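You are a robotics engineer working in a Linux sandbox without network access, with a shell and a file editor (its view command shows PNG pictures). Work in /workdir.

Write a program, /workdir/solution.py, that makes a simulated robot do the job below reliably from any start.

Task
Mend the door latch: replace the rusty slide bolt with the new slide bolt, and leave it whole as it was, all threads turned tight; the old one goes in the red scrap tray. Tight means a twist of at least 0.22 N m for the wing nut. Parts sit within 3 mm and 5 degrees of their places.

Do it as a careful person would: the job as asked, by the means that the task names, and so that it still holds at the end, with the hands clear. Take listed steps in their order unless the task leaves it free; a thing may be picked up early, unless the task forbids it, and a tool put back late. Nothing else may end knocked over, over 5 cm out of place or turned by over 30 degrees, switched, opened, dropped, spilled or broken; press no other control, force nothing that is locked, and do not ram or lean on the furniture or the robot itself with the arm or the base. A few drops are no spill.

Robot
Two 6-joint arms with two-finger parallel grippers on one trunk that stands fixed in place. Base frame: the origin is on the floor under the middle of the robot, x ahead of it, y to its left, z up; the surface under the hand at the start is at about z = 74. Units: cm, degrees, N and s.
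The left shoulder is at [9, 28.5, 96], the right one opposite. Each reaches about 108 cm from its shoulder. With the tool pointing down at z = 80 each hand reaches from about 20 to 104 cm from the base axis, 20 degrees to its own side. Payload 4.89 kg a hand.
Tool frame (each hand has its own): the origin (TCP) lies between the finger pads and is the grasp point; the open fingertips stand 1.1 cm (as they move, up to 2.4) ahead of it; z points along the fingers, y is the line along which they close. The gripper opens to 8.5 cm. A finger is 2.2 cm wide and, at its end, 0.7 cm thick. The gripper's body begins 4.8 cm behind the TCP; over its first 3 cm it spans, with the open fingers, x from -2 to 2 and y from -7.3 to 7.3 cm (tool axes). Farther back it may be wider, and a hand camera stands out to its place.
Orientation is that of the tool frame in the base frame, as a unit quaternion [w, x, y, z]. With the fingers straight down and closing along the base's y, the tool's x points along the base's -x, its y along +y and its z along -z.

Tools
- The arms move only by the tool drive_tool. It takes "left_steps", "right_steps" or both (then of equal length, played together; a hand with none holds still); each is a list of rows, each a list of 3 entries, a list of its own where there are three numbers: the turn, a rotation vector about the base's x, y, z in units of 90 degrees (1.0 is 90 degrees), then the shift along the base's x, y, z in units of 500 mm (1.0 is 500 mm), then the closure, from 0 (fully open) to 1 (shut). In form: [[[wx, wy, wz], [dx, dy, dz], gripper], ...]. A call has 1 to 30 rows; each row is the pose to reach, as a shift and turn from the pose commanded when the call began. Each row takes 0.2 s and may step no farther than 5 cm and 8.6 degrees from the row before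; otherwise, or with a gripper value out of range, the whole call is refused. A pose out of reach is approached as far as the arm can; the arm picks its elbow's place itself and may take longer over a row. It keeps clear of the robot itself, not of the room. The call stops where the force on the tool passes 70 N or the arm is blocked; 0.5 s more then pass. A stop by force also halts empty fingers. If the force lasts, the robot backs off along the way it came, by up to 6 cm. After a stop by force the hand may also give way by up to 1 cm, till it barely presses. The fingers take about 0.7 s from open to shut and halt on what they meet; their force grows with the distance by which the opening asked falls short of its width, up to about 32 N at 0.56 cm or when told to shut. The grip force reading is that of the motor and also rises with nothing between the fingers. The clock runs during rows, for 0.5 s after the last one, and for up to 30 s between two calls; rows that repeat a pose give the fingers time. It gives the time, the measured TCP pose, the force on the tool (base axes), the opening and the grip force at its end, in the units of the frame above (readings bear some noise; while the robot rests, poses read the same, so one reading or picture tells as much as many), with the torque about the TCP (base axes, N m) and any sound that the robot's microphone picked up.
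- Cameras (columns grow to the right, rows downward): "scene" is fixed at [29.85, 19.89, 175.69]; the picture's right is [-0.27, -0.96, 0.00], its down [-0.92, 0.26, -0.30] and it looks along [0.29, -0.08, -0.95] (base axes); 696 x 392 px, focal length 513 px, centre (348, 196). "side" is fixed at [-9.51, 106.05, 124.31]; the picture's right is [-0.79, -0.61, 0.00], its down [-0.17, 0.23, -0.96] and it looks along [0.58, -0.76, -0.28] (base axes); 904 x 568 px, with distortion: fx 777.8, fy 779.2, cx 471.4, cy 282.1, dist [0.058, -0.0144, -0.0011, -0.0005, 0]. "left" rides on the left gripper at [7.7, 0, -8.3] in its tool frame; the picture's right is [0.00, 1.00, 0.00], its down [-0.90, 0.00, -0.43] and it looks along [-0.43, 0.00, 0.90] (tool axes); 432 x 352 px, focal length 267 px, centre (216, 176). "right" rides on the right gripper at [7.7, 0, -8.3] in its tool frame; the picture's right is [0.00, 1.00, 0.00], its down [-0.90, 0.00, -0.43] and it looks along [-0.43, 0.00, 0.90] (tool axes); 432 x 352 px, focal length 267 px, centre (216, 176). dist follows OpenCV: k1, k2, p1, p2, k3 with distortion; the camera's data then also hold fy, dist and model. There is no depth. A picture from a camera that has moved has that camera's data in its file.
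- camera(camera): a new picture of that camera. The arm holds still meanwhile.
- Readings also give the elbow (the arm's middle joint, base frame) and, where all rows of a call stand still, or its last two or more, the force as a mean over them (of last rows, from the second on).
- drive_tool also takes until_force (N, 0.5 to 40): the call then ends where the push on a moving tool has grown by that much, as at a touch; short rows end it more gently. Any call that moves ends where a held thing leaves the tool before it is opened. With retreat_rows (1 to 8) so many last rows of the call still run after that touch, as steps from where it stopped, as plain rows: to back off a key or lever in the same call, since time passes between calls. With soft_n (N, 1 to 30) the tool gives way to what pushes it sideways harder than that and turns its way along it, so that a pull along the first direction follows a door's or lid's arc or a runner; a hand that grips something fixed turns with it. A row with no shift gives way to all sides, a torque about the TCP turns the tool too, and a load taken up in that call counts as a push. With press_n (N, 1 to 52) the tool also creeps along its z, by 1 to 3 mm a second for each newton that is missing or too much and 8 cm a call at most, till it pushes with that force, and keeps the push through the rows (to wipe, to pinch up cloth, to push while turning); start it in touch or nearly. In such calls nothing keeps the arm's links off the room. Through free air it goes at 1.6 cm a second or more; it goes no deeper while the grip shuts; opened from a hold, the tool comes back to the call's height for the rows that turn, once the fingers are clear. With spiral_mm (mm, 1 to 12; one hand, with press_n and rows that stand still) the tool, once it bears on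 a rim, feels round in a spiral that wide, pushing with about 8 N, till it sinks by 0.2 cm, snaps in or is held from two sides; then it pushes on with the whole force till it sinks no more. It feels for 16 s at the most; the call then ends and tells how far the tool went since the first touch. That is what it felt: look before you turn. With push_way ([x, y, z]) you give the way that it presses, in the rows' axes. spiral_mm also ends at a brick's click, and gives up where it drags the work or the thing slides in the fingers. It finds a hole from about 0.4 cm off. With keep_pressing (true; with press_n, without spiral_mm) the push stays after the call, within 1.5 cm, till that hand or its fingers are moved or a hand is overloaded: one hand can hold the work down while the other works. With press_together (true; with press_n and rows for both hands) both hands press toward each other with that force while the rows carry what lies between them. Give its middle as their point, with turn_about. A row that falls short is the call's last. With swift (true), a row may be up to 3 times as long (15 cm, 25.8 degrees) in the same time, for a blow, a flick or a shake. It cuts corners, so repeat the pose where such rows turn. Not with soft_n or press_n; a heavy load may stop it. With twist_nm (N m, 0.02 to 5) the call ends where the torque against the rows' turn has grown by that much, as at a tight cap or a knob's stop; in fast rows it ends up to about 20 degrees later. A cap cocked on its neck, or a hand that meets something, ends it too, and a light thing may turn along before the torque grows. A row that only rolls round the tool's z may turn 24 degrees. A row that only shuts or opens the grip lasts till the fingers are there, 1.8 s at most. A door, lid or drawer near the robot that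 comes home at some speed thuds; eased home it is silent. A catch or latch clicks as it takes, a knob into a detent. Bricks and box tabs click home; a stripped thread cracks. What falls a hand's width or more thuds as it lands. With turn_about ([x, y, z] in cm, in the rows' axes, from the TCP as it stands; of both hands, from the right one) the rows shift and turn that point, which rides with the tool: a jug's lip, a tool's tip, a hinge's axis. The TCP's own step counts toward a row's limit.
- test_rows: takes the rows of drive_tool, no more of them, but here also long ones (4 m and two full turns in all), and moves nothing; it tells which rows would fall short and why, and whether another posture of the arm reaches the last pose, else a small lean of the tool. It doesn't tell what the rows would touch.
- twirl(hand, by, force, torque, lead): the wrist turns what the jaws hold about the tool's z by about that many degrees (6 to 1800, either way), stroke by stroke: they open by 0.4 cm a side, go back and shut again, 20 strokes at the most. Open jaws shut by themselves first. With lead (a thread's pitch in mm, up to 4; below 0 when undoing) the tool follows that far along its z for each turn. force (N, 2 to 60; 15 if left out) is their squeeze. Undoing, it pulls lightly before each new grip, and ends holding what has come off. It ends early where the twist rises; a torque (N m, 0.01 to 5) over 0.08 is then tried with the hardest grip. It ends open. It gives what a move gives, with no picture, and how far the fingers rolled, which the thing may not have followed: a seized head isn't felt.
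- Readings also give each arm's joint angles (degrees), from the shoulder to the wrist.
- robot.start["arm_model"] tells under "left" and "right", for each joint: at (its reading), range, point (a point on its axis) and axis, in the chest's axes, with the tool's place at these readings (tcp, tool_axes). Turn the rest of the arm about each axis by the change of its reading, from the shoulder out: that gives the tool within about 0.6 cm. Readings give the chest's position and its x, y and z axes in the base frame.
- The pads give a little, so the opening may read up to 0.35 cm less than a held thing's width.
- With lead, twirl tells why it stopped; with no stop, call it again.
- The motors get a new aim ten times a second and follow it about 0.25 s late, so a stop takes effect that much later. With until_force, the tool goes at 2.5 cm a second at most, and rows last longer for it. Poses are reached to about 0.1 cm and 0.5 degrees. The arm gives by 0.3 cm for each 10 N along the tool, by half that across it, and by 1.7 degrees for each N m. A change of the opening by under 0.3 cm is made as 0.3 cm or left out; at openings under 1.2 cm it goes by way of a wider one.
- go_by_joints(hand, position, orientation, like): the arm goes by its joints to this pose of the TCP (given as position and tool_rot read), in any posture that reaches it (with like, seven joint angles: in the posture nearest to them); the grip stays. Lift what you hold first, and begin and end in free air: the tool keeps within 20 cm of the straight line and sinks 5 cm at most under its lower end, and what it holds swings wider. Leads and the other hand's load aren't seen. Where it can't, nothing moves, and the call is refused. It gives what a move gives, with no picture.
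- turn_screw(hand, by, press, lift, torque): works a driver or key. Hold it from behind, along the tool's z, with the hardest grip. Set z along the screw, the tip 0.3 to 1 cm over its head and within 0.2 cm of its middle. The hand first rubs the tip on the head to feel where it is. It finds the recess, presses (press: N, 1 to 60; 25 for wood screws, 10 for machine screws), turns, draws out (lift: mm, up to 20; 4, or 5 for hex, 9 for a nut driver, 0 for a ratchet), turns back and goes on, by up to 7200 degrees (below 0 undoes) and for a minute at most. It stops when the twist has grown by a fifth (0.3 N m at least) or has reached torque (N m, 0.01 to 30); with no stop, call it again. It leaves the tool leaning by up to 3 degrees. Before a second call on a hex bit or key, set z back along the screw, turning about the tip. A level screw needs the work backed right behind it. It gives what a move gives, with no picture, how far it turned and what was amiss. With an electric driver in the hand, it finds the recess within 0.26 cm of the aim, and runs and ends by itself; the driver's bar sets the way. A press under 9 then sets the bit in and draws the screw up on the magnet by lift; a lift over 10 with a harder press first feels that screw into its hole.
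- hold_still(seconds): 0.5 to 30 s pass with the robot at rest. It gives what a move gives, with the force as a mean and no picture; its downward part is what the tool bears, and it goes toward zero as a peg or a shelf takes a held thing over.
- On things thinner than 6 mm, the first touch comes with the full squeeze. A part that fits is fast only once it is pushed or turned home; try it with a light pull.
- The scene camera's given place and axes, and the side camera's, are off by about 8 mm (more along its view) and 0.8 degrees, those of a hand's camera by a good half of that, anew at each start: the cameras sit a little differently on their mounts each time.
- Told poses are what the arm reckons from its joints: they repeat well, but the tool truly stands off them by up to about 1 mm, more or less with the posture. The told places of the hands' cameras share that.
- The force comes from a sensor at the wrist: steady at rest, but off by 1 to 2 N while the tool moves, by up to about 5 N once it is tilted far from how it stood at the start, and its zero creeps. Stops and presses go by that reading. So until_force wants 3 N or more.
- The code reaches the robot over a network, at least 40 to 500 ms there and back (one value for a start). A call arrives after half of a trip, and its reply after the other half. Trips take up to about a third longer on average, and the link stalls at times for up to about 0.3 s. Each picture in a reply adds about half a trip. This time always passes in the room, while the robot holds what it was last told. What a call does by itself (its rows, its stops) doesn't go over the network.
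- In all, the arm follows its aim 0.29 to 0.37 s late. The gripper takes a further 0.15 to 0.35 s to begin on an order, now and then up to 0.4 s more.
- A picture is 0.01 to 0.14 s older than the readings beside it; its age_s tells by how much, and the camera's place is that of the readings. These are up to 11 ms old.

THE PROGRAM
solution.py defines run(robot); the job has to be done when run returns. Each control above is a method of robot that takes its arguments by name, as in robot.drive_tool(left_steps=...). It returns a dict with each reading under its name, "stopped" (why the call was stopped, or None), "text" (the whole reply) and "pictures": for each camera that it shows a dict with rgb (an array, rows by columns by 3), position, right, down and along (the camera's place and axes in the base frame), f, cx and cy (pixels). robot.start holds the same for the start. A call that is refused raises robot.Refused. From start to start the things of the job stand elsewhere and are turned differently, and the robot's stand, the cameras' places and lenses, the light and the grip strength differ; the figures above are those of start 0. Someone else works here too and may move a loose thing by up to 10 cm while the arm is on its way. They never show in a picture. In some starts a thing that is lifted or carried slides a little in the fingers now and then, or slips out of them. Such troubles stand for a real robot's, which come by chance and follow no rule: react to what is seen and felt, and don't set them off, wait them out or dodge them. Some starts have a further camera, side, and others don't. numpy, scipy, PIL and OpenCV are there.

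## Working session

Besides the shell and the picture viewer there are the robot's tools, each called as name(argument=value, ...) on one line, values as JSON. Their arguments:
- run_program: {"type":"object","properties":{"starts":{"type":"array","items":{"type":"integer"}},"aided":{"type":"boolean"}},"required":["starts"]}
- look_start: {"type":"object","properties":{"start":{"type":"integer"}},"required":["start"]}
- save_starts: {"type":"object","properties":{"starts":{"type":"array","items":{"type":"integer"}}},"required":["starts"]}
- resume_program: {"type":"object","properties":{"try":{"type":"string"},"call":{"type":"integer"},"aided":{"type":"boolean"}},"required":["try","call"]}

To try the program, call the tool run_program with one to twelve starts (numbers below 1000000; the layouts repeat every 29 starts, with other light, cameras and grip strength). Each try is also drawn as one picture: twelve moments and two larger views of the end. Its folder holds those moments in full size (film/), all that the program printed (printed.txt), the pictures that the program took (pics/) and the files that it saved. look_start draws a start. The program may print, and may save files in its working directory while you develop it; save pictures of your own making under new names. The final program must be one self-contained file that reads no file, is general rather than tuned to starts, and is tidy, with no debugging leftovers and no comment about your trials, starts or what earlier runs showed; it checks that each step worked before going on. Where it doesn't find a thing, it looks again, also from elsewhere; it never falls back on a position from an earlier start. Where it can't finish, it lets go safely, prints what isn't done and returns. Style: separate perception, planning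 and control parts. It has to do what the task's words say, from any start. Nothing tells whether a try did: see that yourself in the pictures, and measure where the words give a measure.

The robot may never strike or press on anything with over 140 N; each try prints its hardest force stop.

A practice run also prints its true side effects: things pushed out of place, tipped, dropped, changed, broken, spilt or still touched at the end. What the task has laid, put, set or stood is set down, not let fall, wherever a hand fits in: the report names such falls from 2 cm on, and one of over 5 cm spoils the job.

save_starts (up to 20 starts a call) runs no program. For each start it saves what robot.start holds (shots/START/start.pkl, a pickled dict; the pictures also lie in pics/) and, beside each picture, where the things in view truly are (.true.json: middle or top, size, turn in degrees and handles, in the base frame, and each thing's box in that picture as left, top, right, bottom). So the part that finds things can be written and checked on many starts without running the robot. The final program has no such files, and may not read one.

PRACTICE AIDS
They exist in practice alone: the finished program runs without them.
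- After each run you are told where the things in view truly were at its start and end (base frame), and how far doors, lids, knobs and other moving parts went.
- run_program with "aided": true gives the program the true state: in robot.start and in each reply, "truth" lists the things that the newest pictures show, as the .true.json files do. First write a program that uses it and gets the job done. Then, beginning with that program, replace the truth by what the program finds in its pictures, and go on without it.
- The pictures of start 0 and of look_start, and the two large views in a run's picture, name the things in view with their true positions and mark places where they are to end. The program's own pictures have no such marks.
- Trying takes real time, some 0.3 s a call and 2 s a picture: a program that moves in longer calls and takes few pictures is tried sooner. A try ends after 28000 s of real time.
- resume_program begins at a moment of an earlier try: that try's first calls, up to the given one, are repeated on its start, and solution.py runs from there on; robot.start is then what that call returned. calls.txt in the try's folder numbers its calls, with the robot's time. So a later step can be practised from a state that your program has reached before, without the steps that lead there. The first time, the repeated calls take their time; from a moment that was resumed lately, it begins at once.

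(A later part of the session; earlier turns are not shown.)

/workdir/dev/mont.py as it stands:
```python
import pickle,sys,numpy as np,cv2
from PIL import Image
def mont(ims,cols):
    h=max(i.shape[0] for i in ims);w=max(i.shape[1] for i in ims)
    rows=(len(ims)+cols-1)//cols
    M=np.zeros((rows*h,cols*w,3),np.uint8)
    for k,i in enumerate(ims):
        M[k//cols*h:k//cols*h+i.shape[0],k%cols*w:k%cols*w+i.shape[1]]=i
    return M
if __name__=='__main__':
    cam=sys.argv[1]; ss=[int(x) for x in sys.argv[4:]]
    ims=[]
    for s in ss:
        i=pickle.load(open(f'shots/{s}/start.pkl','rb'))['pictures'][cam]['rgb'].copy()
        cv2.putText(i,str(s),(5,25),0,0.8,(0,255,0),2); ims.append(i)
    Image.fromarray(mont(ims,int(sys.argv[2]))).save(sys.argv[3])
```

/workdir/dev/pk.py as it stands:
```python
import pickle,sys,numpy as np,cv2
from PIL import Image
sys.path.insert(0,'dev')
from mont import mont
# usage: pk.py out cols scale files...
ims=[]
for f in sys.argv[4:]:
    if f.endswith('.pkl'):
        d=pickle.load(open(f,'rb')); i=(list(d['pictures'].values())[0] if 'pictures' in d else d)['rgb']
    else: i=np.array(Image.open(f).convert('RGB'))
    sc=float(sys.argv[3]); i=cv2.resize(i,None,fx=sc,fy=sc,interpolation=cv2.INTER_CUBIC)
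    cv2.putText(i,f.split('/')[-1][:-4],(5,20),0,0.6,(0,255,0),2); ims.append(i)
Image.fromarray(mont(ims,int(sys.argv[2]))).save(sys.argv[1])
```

View /workdir/v/a.png

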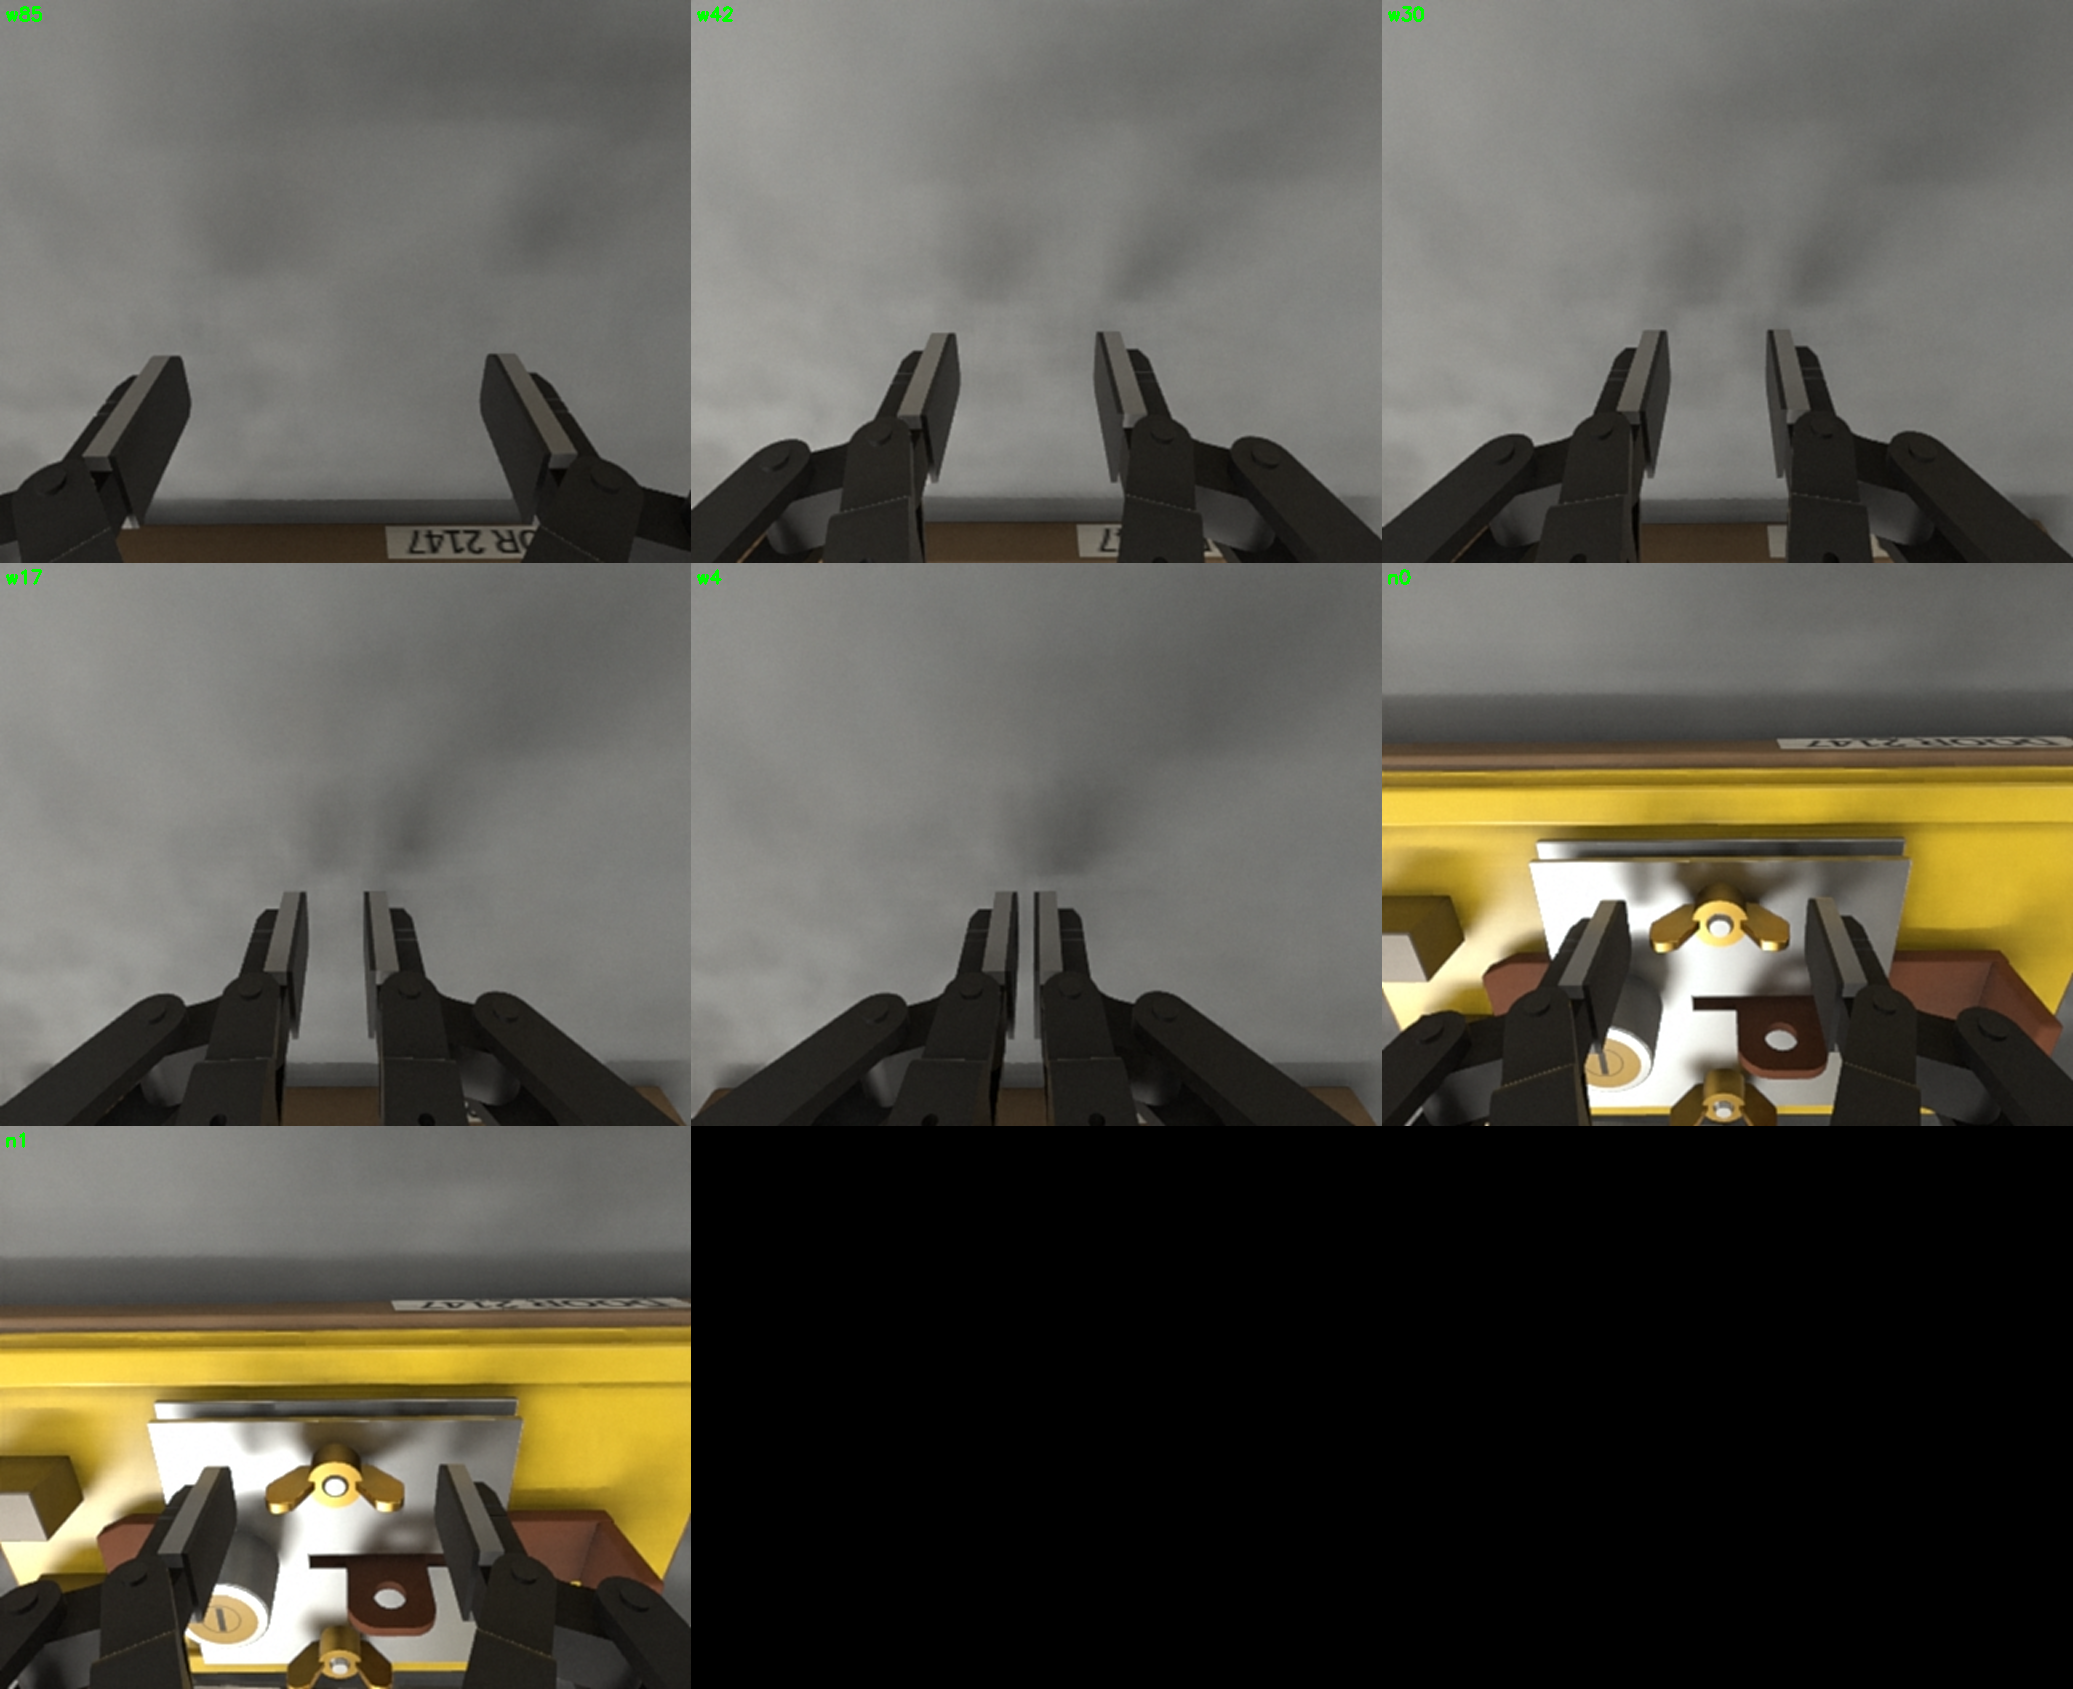

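View /workdir/runs/005_start0/film.png

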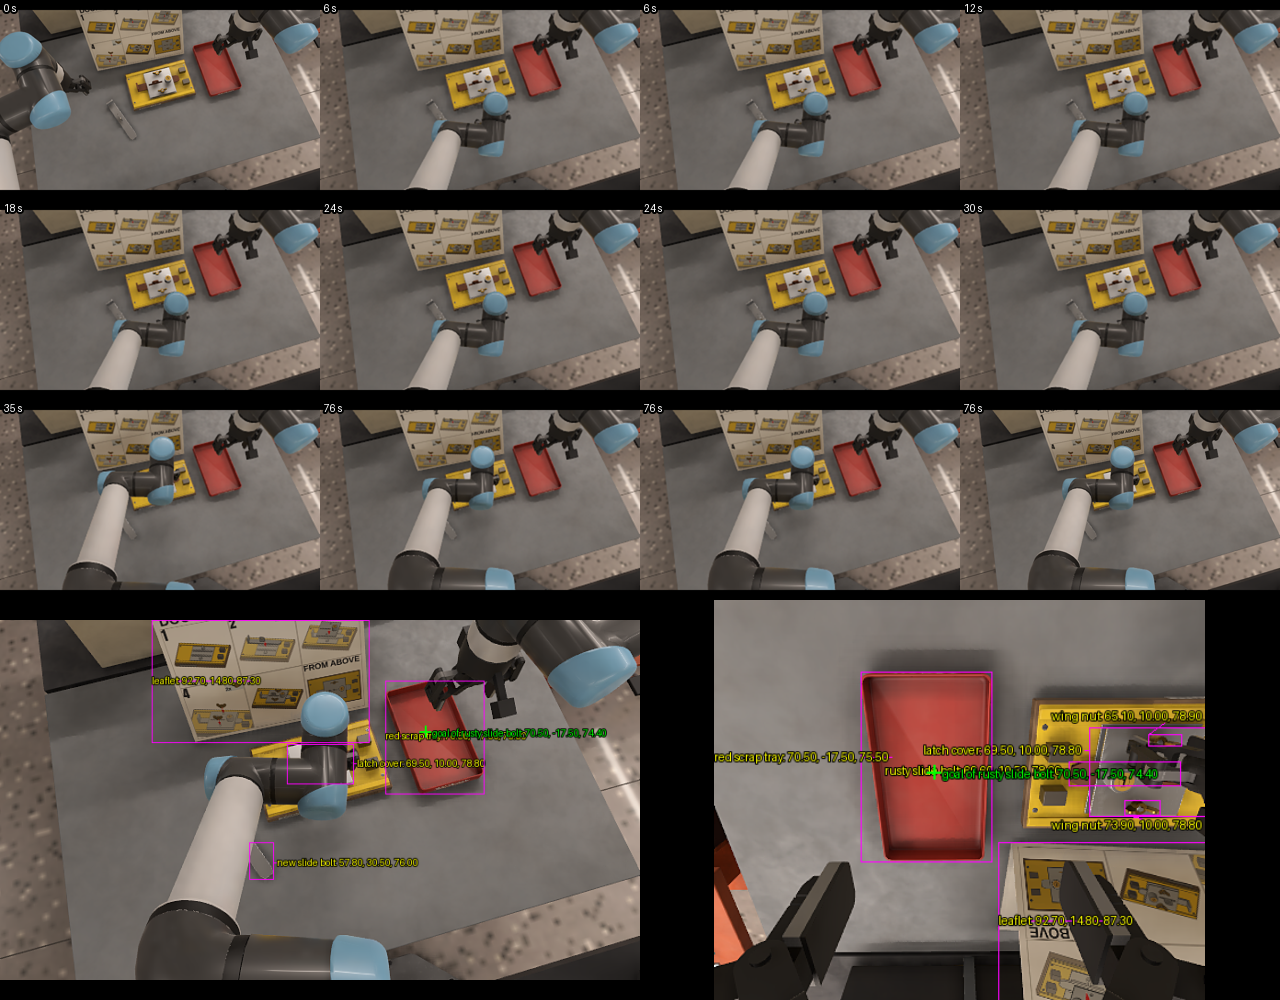

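```bash
cd /workdir; head -3 runs/004_start0/printed.txt; cat > dev/lib1.py <<'E'
import numpy as np, pickle, time
from scipy.spatial.transform import Rotation as Rot
np.set_printoptions(precision=2,suppress=True,linewidth=200)
DOWN=Rot.from_quat([0,1,0,0])
def rq(q): return Rot.from_quat([q[1],q[2],q[3],q[0]])
def down(yaw,tilt=0): return Rot.from_euler('z',yaw,degrees=True)*Rot.from_euler('y',tilt,degrees=True)*DOWN
class Arm:
    def __init__(s,robot,side,st,g=0.0):
        s.r=robot;s.side=side;s.st=st;s.g=g
        s.sync()
    def sync(s):
        s.cp=s.p; s.cyaw=s.yaw
    @property
    def p(s): return np.array(s.st['last'][s.side+'_position'],float)
    @property
    def R(s): return rq(s.st['last'][s.side+'_tool_rot'])
    @property
    def yaw(s): return (s.R*DOWN.inv()).as_euler('ZYX',degrees=True)[0]
    def rd(s,k): return s.st['last'][s.side+'_'+k]
    def call(s,name,**kw):
        r=getattr(s.r,name)(**kw); s.st['last']=r; return r
    def move(s,p=None,yaw=None,w=None,dz=0,step=3.0,ang=8.0,hold=0,**kw):
        if w is not None: s.g=float(np.clip(1-w/8.52,0,1))
        p=(s.cp if p is None else np.array(p,float))+[0,0,dz]; yaw=s.cyaw if yaw is None else yaw
        while True:
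            d=p-s.cp; a=yaw-s.cyaw
            n=max(1,int(np.ceil(max(np.linalg.norm(d)/step,abs(a)/ang))))
            m=min(n,30-hold)
            rows=[[[0,0,a*(i+1)/n/90],list(d*(i+1)/n/50),s.g] for i in range(m)]
            if m==n: rows+=[rows[-1]]*hold
            r=s.call('drive_tool',**{s.side+'_steps':rows},**kw)
            if r['stopped'] or 'press_n' in kw or 'soft_n' in kw:
                s.sync(); return r
            s.cp=s.cp+d*m/n; s.cyaw+=a*m/n
            if m==n: return r
    def show(s,tag=''):
        r=s.st['last']
        e=(s.R*DOWN.inv()).as_euler('ZYX',degrees=True)
        print(tag,'t',r['clock'],'p',s.p,'e',s.p-s.cp,'rot',e,'F',s.rd('ft_force'),'M',s.rd('moment'),'w',s.rd('width'),'gf',s.rd('grasp_force'),(r['stopped'] or '')[:70],extra(r))
def snap(robot,st,cam,name):
    r=robot.camera(camera=cam); r['state']={k:v for k,v in st['last'].items() if k!='pictures'}
    pickle.dump(r,open(name+'.pkl','wb')); return r
def extra(r):
    return ' | '.join(l for l in r['text'].split('\n') if not l.startswith(('left_','right_','chest','clock','left joints','right joints','stopped in')))
def tr(r,name):
    return [(t['centre'],t['yaw'],t['tilt'],t['foot_top_z']) for t in r['truth'] if t['name']==name and 'centre' in t]
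E
cat dev/lib1.py > solution.py; cat >> solution.py <<'E'
def run(robot):
    st={'last':robot.start}
    T={t['name']:t for t in robot.start['truth']}
    L=Arm(robot,'left',st);Rr=Arm(robot,'right',st)
    c=np.array(T['latch cover']['centre'])
    n=c+[-4.4,0,0]
    L.move([n[0],n[1],86],0,w=4.9); L.show()
    L.move([n[0],n[1],80.8],0,step=1); L.show()
    L.move(w=0); L.show('grip')
    snap(robot,st,'left','g0')
    L.move(yaw=90,dz=0.03); L.show('90')
    for k in range(24):
        L.move(w=4.8); L.show('open')
        L.move(yaw=-90,ang=22); L.show('back')
        L.move(w=0); L.show('grip')
        L.move(yaw=90,dz=0.06); L.show('turn')
        L.move(dz=0.25,hold=3); L.show('pull')
        F=L.rd('ft_force')[2]
        r=snap(robot,st,'left','s%02d'%k); print(k,tr(r,'wing nut'),tr(r,'rusty slide bolt'))
        if F>-2.5: break
        L.move(dz=-0.25)
    L.move(dz=2,step=0.5); L.show('up')
    r=snap(robot,st,'left','up'); print(k,tr(r,'wing nut'),tr(r,'rusty slide bolt'))
E
```

```text
clock: 3.1
left_position: [69.47, 9.95, 94.97]
left_tool_rot: [-0.001, 0.0, 1.0, 0.002]
```

run_program(starts=[0], aided=true)

```text
start 0: the program ran to its end; ended at 189 s after 90 calls; force stops 0; side effects: latch nut0 is still touched; picture: runs/006_start0/film.png
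truly, at the start (base frame, cm): new slide bolt middle [57.8, 30.5, 76.0], turned -159.0 degrees; latch cover middle [69.5, 10.0, 78.7], turned -90.0 degrees; wing nut middle [65.1, 10.0, 78.8], turned -90.0 degrees; wing nut middle [73.9, 10.0, 78.8], turned -90.0 degrees; rusty slide bolt middle [69.5, 10.8, 78.6], turned -90.0 degrees; red scrap tray top [70.5, -17.5, 74.4], turned -90.0 degrees; red scrap tray middle [70.5, -17.5, 75.5], turned -90.0 degrees
truly, at the end (base frame, cm): new slide bolt middle [57.8, 30.5, 76.0], turned -159.0 degrees; latch cover middle [69.5, 10.0, 78.8], turned -90.0 degrees; wing nut middle [65.1, 10.0, 81.7], turned 5.0 degrees; wing nut middle [73.9, 10.0, 78.8], turned -90.0 degrees; rusty slide bolt middle [69.5, 10.8, 78.6], turned -90.0 degrees; red scrap tray top [70.5, -17.5, 74.4], turned -90.0 degrees; leaflet middle [92.7, 14.8, 87.3], turned -93.0 degrees; red scrap tray middle [70.5, -17.5, 75.5], turned -90.0 degrees
5.04  9.98 81.41] e [-0.06 -0.02  0.04] rot [-90.    -0.08  -0.24] F [0.5, 0.2, 0.3] M [-0.02, 0.06, -0.05] w 4.17 gf 31.0  
turn t 155.0 p [65.07 10.03 81.44] e [-0.03  0.03  0.01] rot [90.   -0.16  0.16] F [0.4, 0.0, 0.4] M [-0.02, 0.05, -0.04] w 4.17 gf 31.1  
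pull t 156.6 p [65.07 10.03 81.44] e [-0.03  0.03 -0.24] rot [89.84 -0.08  0.08] F [0.0, 0.2, -5.8] M [-0.05, -0.06, -0.04] w 4.17 gf 31.5  
9 [([65.1, 10.0, 79.4], 5.0, 0, [78.4, 80.5]), ([73.9, 10.0, 78.8], -90.0, 0, [77.7, 79.8])] [([69.5, 10.8, 78.6], -90.0, 0, [76.6, 80.6])]
open t 159.4 p [65.07 10.03 81.44] e [-0.03  0.03  0.01] rot [89.84 -0.16  0.  ] F [0.1, 0.1, 0.5] M [-0.02, 0.01, 0.0] w 4.85 gf 0.1  
back t 162.0 p [65.06 10.02 81.45] e [-0.04  0.02  0.02] rot [-90.32  -0.16  -0.32] F [0.2, 0.1, 0.3] M [-0.02, 0.02, 0.0] w 4.85 gf 0.1  
grip t 164.1 p [65.07 10.01 81.46] e [-0.03  0.01  0.03] rot [-90.16  -0.16  -0.32] F [0.4, 0.0, 0.4] M [-0.01, 0.01, 0.0] w 4.17 gf 31.4  
turn t 169.5 p [65.07  9.99 81.52] e [-0.03 -0.01  0.03] rot [90.08 -0.    0.16] F [0.4, 0.0, 0.2] M [-0.02, 0.02, -0.03] w 4.17 gf 31.7  
pull t 171.1 p [65.07  9.99 81.52] e [-0.03 -0.01 -0.22] rot [90.08 -0.16  0.32] F [0.6, -0.3, -5.4] M [-0.02, 0.04, -0.01] w 4.17 gf 31.4  
10 [([65.1, 10.0, 79.5], -175.0, 0, [78.4, 80.6]), ([73.9, 10.0, 78.8], -90.0, 0, [77.7, 79.8])] [([69.5, 10.8, 78.6], -90.0, 0, [76.6, 80.6])]
open t 174.5 p [65.07  9.99 81.53] e [-0.03 -0.01  0.04] rot [90.    0.08 -0.24] F [0.2, 0.0, 0.5] M [-0.02, 0.02, 0.01] w 4.85 gf 0.1  
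back t 177.3 p [65.06  9.98 81.52] e [-0.04 -0.02  0.03] rot [-90.16  -0.    -0.16] F [0.2, 0.1, 0.5] M [0.0, 0.03, -0.01] w 4.85 gf 0.0  
grip t 179.4 p [65.07  9.97 81.56] e [-0.03 -0.03  0.07] rot [-90.16  -0.    -0.16] F [-0.2, -0.1, 0.9] M [-0.01, 0.0, -0.01] w 4.17 gf 31.7  
turn t 184.8 p [65.07 10.01 81.59] e [-0.03  0.01  0.04] rot [90.   -0.24  0.08] F [0.3, 0.6, 0.0] M [-0.1, 0.02, -0.01] w 4.17 gf 31.8  
pull t 186.4 p [65.09 10.03 81.79] e [-0.01  0.03 -0.01] rot [89.84 -0.24  0.08] F [0.0, 0.3, -0.8] M [-0.06, -0.01, 0.0] w 4.17 gf 31.8  
11 [([65.1, 10.0, 79.7], 5.0, 0, [78.6, 80.8]), ([73.9, 10.0, 78.8], -90.0, 0, [77.7, 79.8])] [([69.5, 10.8, 78.6], -90.0, 0, [76.6, 80.6])]
up t 188.4 p [65.07  9.99 83.8 ] e [-0.03 -0.01 -0.  ] rot [89.84 -0.24  0.08] F [0.5, -0.2, -0.1] M [0.02, 0.06, -0.01] w 4.17 gf 31.5  
11 [([65.1, 10.0, 81.7], 5.0, 0, [80.6, 82.8]), ([73.9, 10.0, 78.8], -90.0, 0, [77.7, 79.8])] [([69.5, 10.8, 78.6], -90.0, 0, [76.6, 80.6])]
```

```bash
cd /workdir; R=runs/006_start0; head -32 $R/printed.txt | cut -c1-190; grep -E '^(pull|[0-9])' $R/printed.txt | cut -c1-150; python3 dev/pk.py v/a.png 3 1.6 $R/{g0,s00,s05,s10,s11,up}.pkl
```

```text
 t 3.5 p [65.09  9.92 86.01] e [-0.01 -0.08  0.01] rot [0.   0.   0.11] F [0.2, 0.5, 0.4] M [-0.09, 0.04, 0.0] w 4.91 gf 0.1  
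 t 5.5 p [65.1   9.95 80.81] e [ 0.   -0.05  0.01] rot [0. 0. 0.] F [0.5, 0.1, 0.2] M [-0.03, 0.06, -0.01] w 4.91 gf 0.0  
grip t 7.0 p [65.09  9.99 80.82] e [-0.01 -0.01  0.02] rot [0.   0.   0.11] F [0.5, 0.6, 0.3] M [-0.01, 0.06, 0.0] w 4.17 gf 32.0  
90 t 10.5 p [65.07 10.04 80.86] e [-0.03  0.04  0.03] rot [90.08  0.08  0.08] F [0.8, -0.1, 0.6] M [0.0, 0.07, -0.06] w 4.17 gf 31.1  
open t 11.9 p [65.07 10.04 80.86] e [-0.03  0.04  0.03] rot [90.08  0.08  0.08] F [0.6, 0.1, 0.7] M [-0.04, 0.1, -0.01] w 4.76 gf 0.1  
back t 14.6 p [65.1  10.02 80.89] e [0.   0.02 0.06] rot [-90.     0.08  -0.24] F [0.5, -0.3, 0.9] M [0.02, 0.07, -0.01] w 4.76 gf 0.1  
grip t 16.6 p [65.07 10.03 80.9 ] e [-0.03  0.03  0.07] rot [-89.84   0.     0.  ] F [0.7, -0.3, 3.4] M [0.05, 0.26, -0.01] w 4.17 gf 32.2  
turn t 22.1 p [65.06  9.99 80.96] e [-0.04 -0.01  0.07] rot [89.92 -0.08  0.08] F [0.0, 0.5, 2.9] M [-0.06, 0.07, -0.04] w 4.17 gf 31.6  
pull t 23.7 p [65.06  9.99 80.96] e [-0.04 -0.01 -0.18] rot [89.84 -0.08  0.08] F [0.5, -0.1, -5.6] M [-0.04, 0.05, 0.03] w 4.17 gf 31.8  
0 [([65.1, 10.0, 78.9], 180.0, 0, [77.8, 79.9]), ([73.9, 10.0, 78.8], -90.0, 0, [77.7, 79.8])] [([69.5, 10.8, 78.6], -90.0, 0, [76.6, 80.6])]
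open t 26.5 p [65.08  9.99 80.94] e [-0.02 -0.01  0.05] rot [89.84 -0.08  0.08] F [-0.3, -0.5, 0.1] M [0.04, -0.05, -0.02] w 4.76 gf 0.1  
back t 29.1 p [65.08  9.97 80.96] e [-0.02 -0.03  0.07] rot [-90.16  -0.08  -0.08] F [0.6, 0.2, 0.7] M [-0.05, 0.09, -0.02] w 4.76 gf 0.2  
grip t 31.1 p [65.06  9.97 80.97] e [-0.04 -0.03  0.08] rot [-90.     0.    -0.16] F [0.1, 0.2, 3.3] M [-0.01, 0.12, -0.02] w 4.17 gf 31.0  
turn t 36.6 p [65.04 10.04 81.02] e [-0.06  0.04  0.07] rot [90.08 -0.08 -0.08] F [1.3, 2.8, 3.2] M [0.06, 0.15, -0.04] w 4.17 gf 31.6  
pull t 38.2 p [65.04 10.04 81.02] e [-0.06  0.04 -0.18] rot [90.16 -0.08 -0.08] F [3.2, 2.1, -3.1] M [0.01, 0.1, -0.02] w 4.17 gf 31.5  
1 [([65.1, 10.0, 78.9], 0.0, 0, [77.9, 80.0]), ([73.9, 10.0, 78.8], -90.0, 0, [77.7, 79.8])] [([69.5, 10.8, 78.6], -90.0, 0, [76.6, 80.6])]
open t 41.0 p [65.1   9.94 80.95] e [ 0.   -0.06  0.  ] rot [90.16 -0.08 -0.08] F [0.6, 0.2, 0.4] M [-0.04, 0.09, 0.0] w 4.76 gf 0.0  
back t 43.6 p [65.05  9.97 80.96] e [-0.05 -0.03  0.01] rot [-90.16  -0.    -0.16] F [0.7, 0.4, 0.4] M [-0.07, 0.11, -0.01] w 4.76 gf 0.0  
grip t 45.7 p [65.05  9.98 80.99] e [-0.05 -0.02  0.04] rot [-90.08  -0.    -0.16] F [0.5, 0.3, 0.5] M [-0.05, 0.1, -0.02] w 4.17 gf 31.4  
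turn t 51.1 p [65.06 10.05 81.05] e [-0.04  0.05  0.04] rot [90.   -0.08 -0.08] F [-0.5, 0.1, 0.4] M [-0.03, -0.04, -0.03] w 4.17 gf 31.6  
pull t 52.7 p [65.06 10.05 81.06] e [-0.04  0.05 -0.2 ] rot [89.84 -0.08 -0.08] F [0.0, -0.4, -5.2] M [0.0, -0.04, -0.01] w 4.17 gf 31.8  
2 [([65.1, 10.0, 79.0], -180.0, 0, [77.9, 80.1]), ([73.9, 10.0, 78.8], -90.0, 0, [77.7, 79.8])] [([69.5, 10.8, 78.6], -90.0, 0, [76.6, 80.6])]
open t 55.6 p [65.07 10.05 81.06] e [-0.03  0.05  0.05] rot [89.84 -0.08 -0.08] F [-0.1, 0.2, 0.4] M [-0.05, -0.02, -0.01] w 4.76 gf 0.1  
back t 58.2 p [65.07  9.96 81.02] e [-0.03 -0.04  0.01] rot [-90.32  -0.    -0.16] F [0.8, 0.2, 0.7] M [-0.04, 0.12, -0.01] w 4.76 gf 0.1  
grip t 60.2 p [65.08 10.02 81.04] e [-0.02  0.02  0.03] rot [-90.08  -0.    -0.16] F [0.3, 0.3, 0.4] M [-0.04, 0.06, -0.01] w 4.17 gf 31.3  
turn t 65.7 p [65.08  9.99 81.1 ] e [-0.02 -0.01  0.03] rot [90.16 -0.08 -0.08] F [0.7, 0.5, 0.7] M [-0.08, 0.07, -0.05] w 4.17 gf 31.1  
pull t 67.3 p [65.08  9.99 81.11] e [-0.02 -0.01 -0.21] rot [90.16 -0.08 -0.08] F [0.7, 0.1, -5.4] M [-0.03, 0.05, -0.02] w 4.17 gf 31.6  
3 [([65.1, 10.0, 79.1], 1.0, 0, [78.0, 80.1]), ([73.9, 10.0, 78.8], -90.0, 0, [77.7, 79.8])] [([69.5, 10.8, 78.6], -90.0, 0, [76.6, 80.6])]
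open t 70.1 p [65.08  9.98 81.11] e [-0.02 -0.02  0.04] rot [90.16 -0.08 -0.08] F [0.4, 0.2, 0.4] M [-0.03, 0.04, -0.02] w 4.76 gf 0.1  
back t 72.8 p [65.09  9.97 81.12] e [-0.01 -0.03  0.05] rot [-89.92  -0.16  -0.  ] F [-0.1, -0.2, 0.6] M [0.01, -0.03, -0.01] w 4.76 gf 0.0  
grip t 74.9 p [65.09  9.96 81.14] e [-0.01 -0.04  0.07] rot [-90.08  -0.16   0.  ] F [-0.3, 0.0, 0.3] M [-0.01, -0.04, -0.05] w 4.17 gf 31.7  
turn t 80.3 p [65.08 10.06 81.19] e [-0.02  0.06  0.06] rot [89.84 -0.16  0.  ] F [0.8, 2.9, 1.1] M [0.05, 0.07, -0.04] w 4.17 gf 32.0  
90 t 10.5 p [65.07 10.04 80.86] e [-0.03  0.04  0.03] rot [90.08  0.08  0.08] F [0.8, -0.1, 0.6] M [0.0, 0.07, -0.06] w 4.17 gf 31.1  
pull t 23.7 p [65.06  9.99 80.96] e [-0.04 -0.01 -0.18] rot [89.84 -0.08  0.08] F [0.5, -0.1, -5.6] M [-0.04, 0.05, 0.03] w 4.17 gf 31.8  
0 [([65.1, 10.0, 78.9], 180.0, 0, [77.8, 79.9]), ([73.9, 10.0, 78.8], -90.0, 0, [77.7, 79.8])] [([69.5, 10.8, 78.6], -90.0, 0, [76.6, 80.6])]
pull t 38.2 p [65.04 10.04 81.02] e [-0.06  0.04 -0.18] rot [90.16 -0.08 -0.08] F [3.2, 2.1, -3.1] M [0.01, 0.1, -0.02] w 4.17 gf 31.5  
1 [([65.1, 10.0, 78.9], 0.0, 0, [77.9, 80.0]), ([73.9, 10.0, 78.8], -90.0, 0, [77.7, 79.8])] [([69.5, 10.8, 78.6], -90.0, 0, [76.6, 80.6])]
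pull t 52.7 p [65.06 10.05 81.06] e [-0.04  0.05 -0.2 ] rot [89.84 -0.08 -0.08] F [0.0, -0.4, -5.2] M [0.0, -0.04, -0.01] w 4.17 gf 31.8  
2 [([65.1, 10.0, 79.0], -180.0, 0, [77.9, 80.1]), ([73.9, 10.0, 78.8], -90.0, 0, [77.7, 79.8])] [([69.5, 10.8, 78.6], -90.0, 0, [76.6, 80.6])]
pull t 67.3 p [65.08  9.99 81.11] e [-0.02 -0.01 -0.21] rot [90.16 -0.08 -0.08] F [0.7, 0.1, -5.4] M [-0.03, 0.05, -0.02] w 4.17 gf 31.6  
3 [([65.1, 10.0, 79.1], 1.0, 0, [78.0, 80.1]), ([73.9, 10.0, 78.8], -90.0, 0, [77.7, 79.8])] [([69.5, 10.8, 78.6], -90.0, 0, [76.6, 80.6])]
pull t 81.9 p [65.08 10.06 81.19] e [-0.02  0.06 -0.19] rot [90.32 -0.24  0.08] F [2.2, 2.9, -3.4] M [-0.03, 0.02, -0.06] w 4.17 gf 31.1  
4 [([65.1, 10.0, 79.1], -179.0, 0, [78.0, 80.2]), ([73.9, 10.0, 78.8], -90.0, 0, [77.7, 79.8])] [([69.5, 10.8, 78.6], -90.0, 0, [76.6, 80.6])]
pull t 97.3 p [65.07 10.06 81.24] e [-0.03  0.06 -0.2 ] rot [90.16 -0.16 -0.  ] F [2.2, 2.4, -3.9] M [0.06, -0.02, -0.05] w 4.17 gf 31.5  
5 [([65.1, 10.0, 79.2], 2.0, 0, [78.1, 80.3]), ([73.9, 10.0, 78.8], -90.0, 0, [77.7, 79.8])] [([69.5, 10.8, 78.6], -90.0, 0, [76.6, 80.6])]
pull t 111.4 p [65.06 10.   81.3 ] e [-0.04  0.   -0.2 ] rot [90.16 -0.08 -0.24] F [0.6, 0.1, -5.4] M [-0.06, 0.05, -0.01] w 4.17 gf 31.8  
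6 [([65.1, 10.0, 79.2], -178.0, 0, [78.2, 80.3]), ([73.9, 10.0, 78.8], -90.0, 0, [77.7, 79.8])] [([69.5, 10.8, 78.6], -90.0, 0, [76.6, 80.6])]
pull t 126.3 p [65.08 10.03 81.36] e [-0.02  0.03 -0.2 ] rot [89.84  0.    0.  ] F [0.3, 0.3, -5.9] M [-0.08, -0.02, -0.05] w 4.17 gf 32.2  
7 [([65.1, 10.0, 79.3], 3.0, 0, [78.2, 80.4]), ([73.9, 10.0, 78.8], -90.0, 0, [77.7, 79.8])] [([69.5, 10.8, 78.6], -90.0, 0, [76.6, 80.6])]
pull t 141.5 p [65.05  9.98 81.45] e [-0.05 -0.02 -0.17] rot [89.84 -0.08  0.24] F [1.0, -0.8, -5.4] M [0.08, 0.08, -0.03] w 4.17 gf 31.5  
8 [([65.1, 10.0, 79.4], -176.0, 0, [78.3, 80.4]), ([73.9, 10.0, 78.8], -90.0, 0, [77.7, 79.8])] [([69.5, 10.8, 78.6], -90.0, 0, [76.6, 80.6])]
pull t 156.6 p [65.07 10.03 81.44] e [-0.03  0.03 -0.24] rot [89.84 -0.08  0.08] F [0.0, 0.2, -5.8] M [-0.05, -0.06, -0.04] w 4.17 gf 31.5  
9 [([65.1, 10.0, 79.4], 5.0, 0, [78.4, 80.5]), ([73.9, 10.0, 78.8], -90.0, 0, [77.7, 79.8])] [([69.5, 10.8, 78.6], -90.0, 0, [76.6, 80.6])]
pull t 171.1 p [65.07  9.99 81.52] e [-0.03 -0.01 -0.22] rot [90.08 -0.16  0.32] F [0.6, -0.3, -5.4] M [-0.02, 0.04, -0.01] w 4.17 gf 31.4  
10 [([65.1, 10.0, 79.5], -175.0, 0, [78.4, 80.6]), ([73.9, 10.0, 78.8], -90.0, 0, [77.7, 79.8])] [([69.5, 10.8, 78.6], -90.0, 0, [76.6, 80.6])]
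pull t 186.4 p [65.09 10.03 81.79] e [-0.01  0.03 -0.01] rot [89.84 -0.24  0.08] F [0.0, 0.3, -0.8] M [-0.06, -0.01, 0.0] w 4.17 gf 31.8  
11 [([65.1, 10.0, 79.7], 5.0, 0, [78.6, 80.8]), ([73.9, 10.0, 78.8], -90.0, 0, [77.7, 79.8])] [([69.5, 10.8, 78.6], -90.0, 0, [76.6, 80.6])]
11 [([65.1, 10.0, 81.7], 5.0, 0, [80.6, 82.8]), ([73.9, 10.0, 78.8], -90.0, 0, [77.7, 79.8])] [([69.5, 10.8, 78.6], -90.0, 0, [76.6, 80.6])]
```

View /workdir/v/a.png

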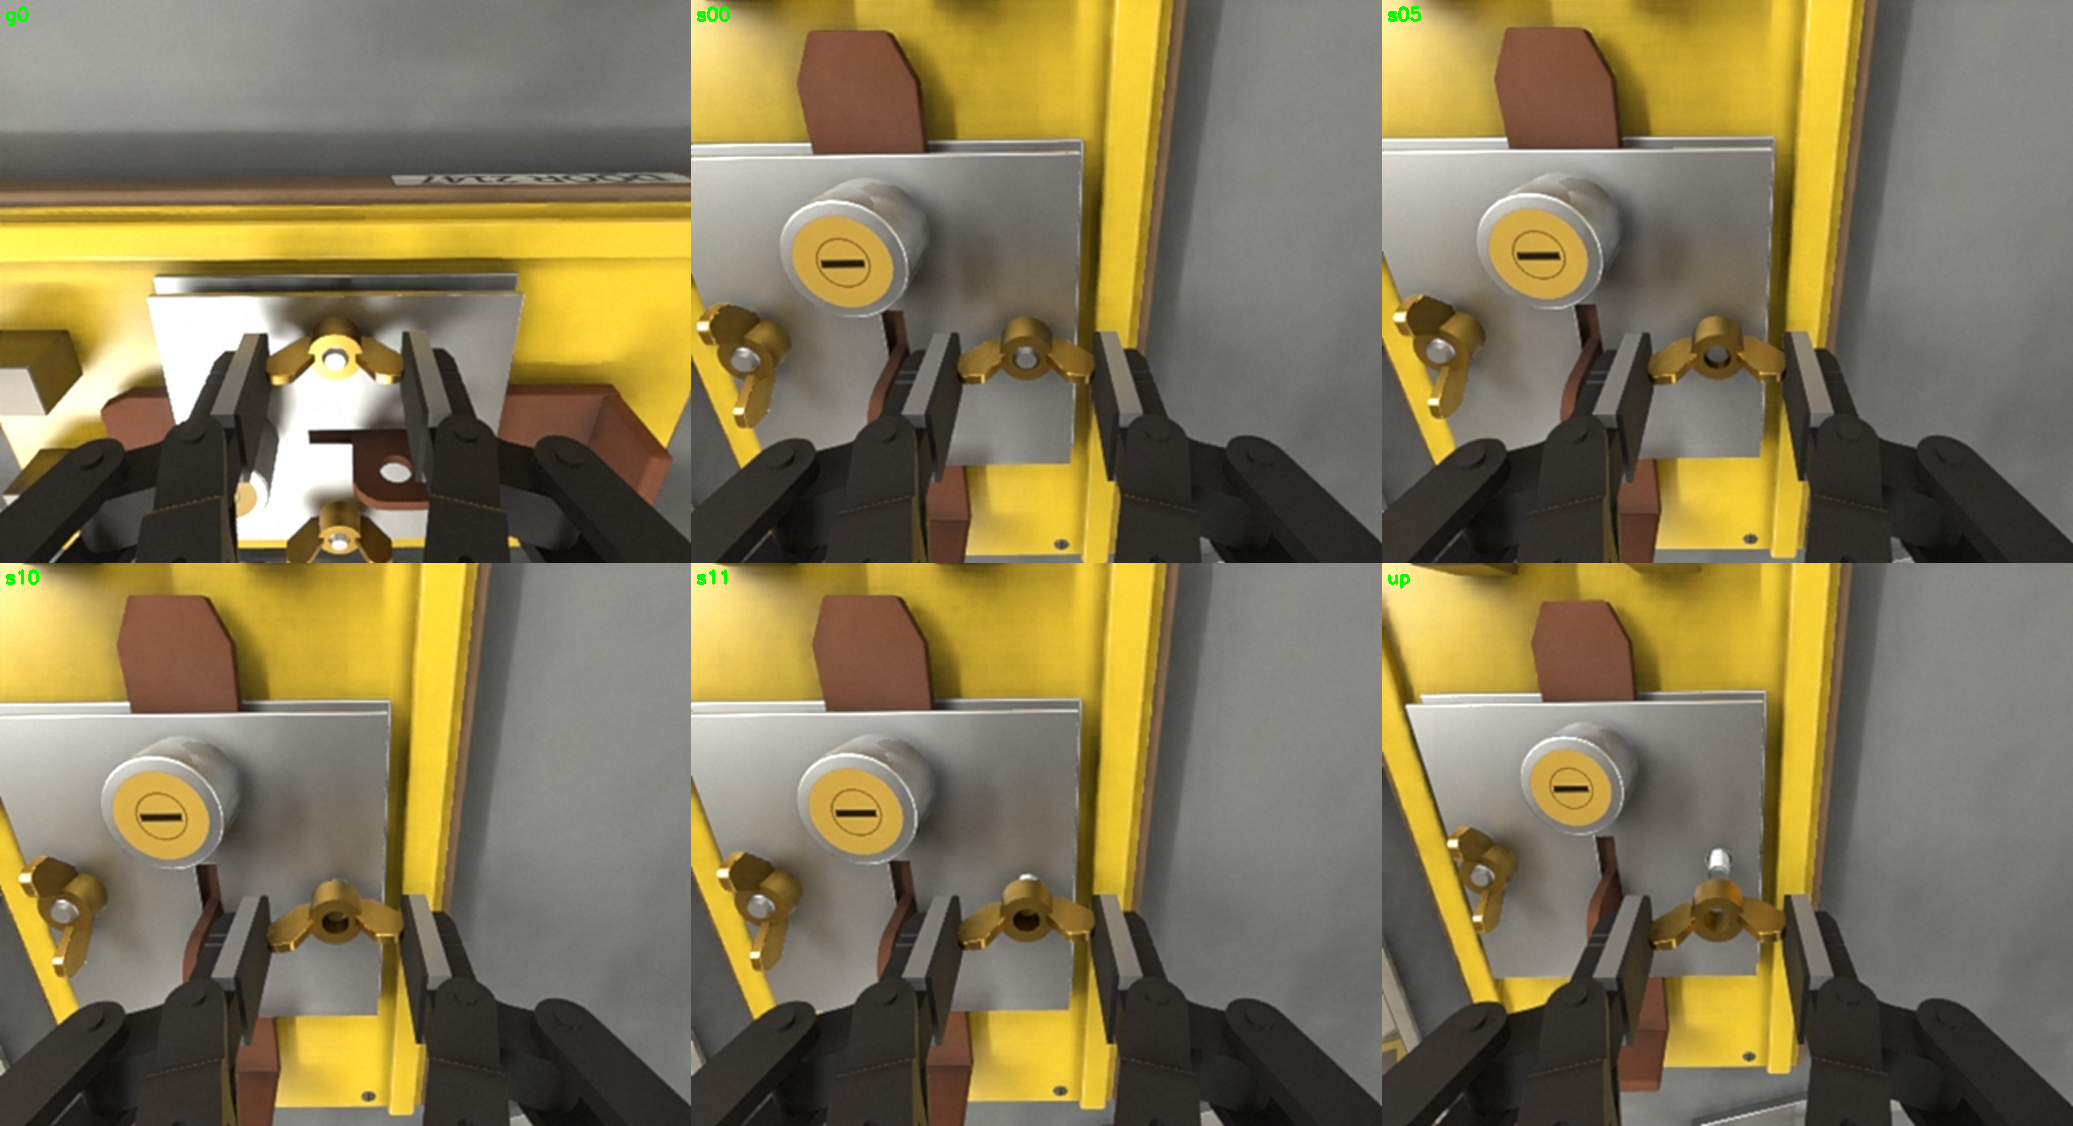

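```bash
cd /workdir; python3 - <<'E'
import pickle,glob,numpy as np
np.set_printoptions(precision=3,suppress=True)
from scipy.spatial.transform import Rotation as Rot
for f in sorted(glob.glob('runs/006_start0/s*.pkl')):
    d=pickle.load(open(f,'rb'));c=d['pictures']['left'];s=d['state']
    print(f[-7:],c['position'],s['left_position'],c['position']-s['left_position'],c['along'],c['right'],s['left_tool_rot'])
E
cat dev/lib1.py > solution.py; cat >> solution.py <<'E'
def run(robot):
    st={'last':robot.start}
    st['last']=robot.hold_still(seconds=0.5)
    L=Arm(robot,'left',st,g=1.0);Rr=Arm(robot,'right',st)
    L.cp=np.array([65.1,10,83.8]);L.cyaw=90
    L.move(dz=-1.5); L.show()
    L.move(dz=-1.3,step=0.1,until_force=3); L.show('touch')
    r=snap(robot,st,'left','t0'); print(tr(r,'wing nut'))
    L.move(dz=-0.15,hold=3); L.show('press')
    for k in range(16):
        L.move(yaw=-90,dz=-0.0625,twist_nm=0.15); L.show('turn')
        stopped=st['last']['stopped']
        r=snap(robot,st,'left','s%02d'%k); print(k,tr(r,'wing nut'),tr(r,'rusty slide bolt'))
        if stopped: break
        if k<2:
            L.move(dz=0.35,hold=3); L.show('pull')
            L.move(dz=-0.35)
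        L.move(w=4.8)
        L.move(yaw=90,ang=22)
        L.move(w=0); L.show('grip')
    for k in range(4):
        L.move(yaw=L.cyaw-2,ang=1,hold=3); L.show('more')
    r=snap(robot,st,'left','end'); print(k,tr(r,'wing nut'),tr(r,'rusty slide bolt'))
    L.move(w=4.8); L.move(dz=4)
E
```

```text
s00.pkl [65.1   2.38 89.34] [65.06, 9.99, 80.96] [ 0.04 -7.61  8.38] [-0.001  0.431 -0.902] [-1.     0.004  0.003] [0.0, -0.706, 0.708, 0.001]
s01.pkl [65.12  2.44 89.4 ] [65.04, 10.04, 81.02] [ 0.08 -7.6   8.38] [-0.     0.432 -0.902] [-1.    -0.002 -0.001] [-0.001, 0.708, -0.706, 0.0]
s02.pkl [65.1   2.44 89.46] [65.06, 10.05, 81.06] [ 0.04 -7.61  8.4 ] [ 0.001  0.431 -0.902] [-1.     0.002 -0.   ] [0.001, -0.706, 0.708, 0.0]
s03.pkl [65.11  2.39 89.5 ] [65.08, 9.99, 81.11] [ 0.03 -7.6   8.39] [ 0.001  0.431 -0.902] [-1.    -0.001 -0.002] [-0.001, 0.708, -0.706, 0.0]
s04.pkl [65.15  2.44 89.58] [65.08, 10.06, 81.19] [ 0.07 -7.62  8.39] [-0.003  0.433 -0.901] [-1.    -0.004  0.002] [-0.001, 0.709, -0.705, -0.002]
s05.pkl [65.15  2.45 89.62] [65.07, 10.06, 81.24] [ 0.08 -7.61  8.38] [-0.003  0.43  -0.903] [-1.    -0.004  0.002] [-0.001, 0.708, -0.706, -0.001]
s06.pkl [65.08  2.38 89.68] [65.06, 10.0, 81.3] [ 0.02 -7.62  8.38] [ 0.002  0.432 -0.902] [-1.    -0.001 -0.003] [-0.002, 0.708, -0.706, 0.001]
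s07.pkl [65.09  2.46 89.76] [65.08, 10.03, 81.36] [ 0.01 -7.57  8.4 ] [ 0.001  0.429 -0.903] [-1.     0.003  0.   ] [0.0, -0.706, 0.708, 0.0]
s08.pkl [65.11  2.38 89.81] [65.05, 9.98, 81.45] [ 0.06 -7.6   8.36] [-0.003  0.431 -0.902] [-1.     0.005  0.005] [-0.001, -0.706, 0.708, 0.002]
s09.pkl [65.1   2.44 89.84] [65.07, 10.03, 81.44] [ 0.03 -7.59  8.4 ] [-0.001  0.431 -0.902] [-1.     0.002  0.002] [0.0, -0.706, 0.708, 0.001]
s10.pkl [65.17  2.39 89.91] [65.07, 9.99, 81.52] [ 0.1  -7.6   8.39] [-0.005  0.43  -0.903] [-1.    -0.     0.005] [0.001, 0.708, -0.707, -0.003]
s11.pkl [65.13  2.39 90.16] [65.09, 10.03, 81.79] [ 0.04 -7.64  8.37] [-0.001  0.432 -0.902] [-1.     0.002  0.002] [0.001, -0.706, 0.708, 0.002]
```

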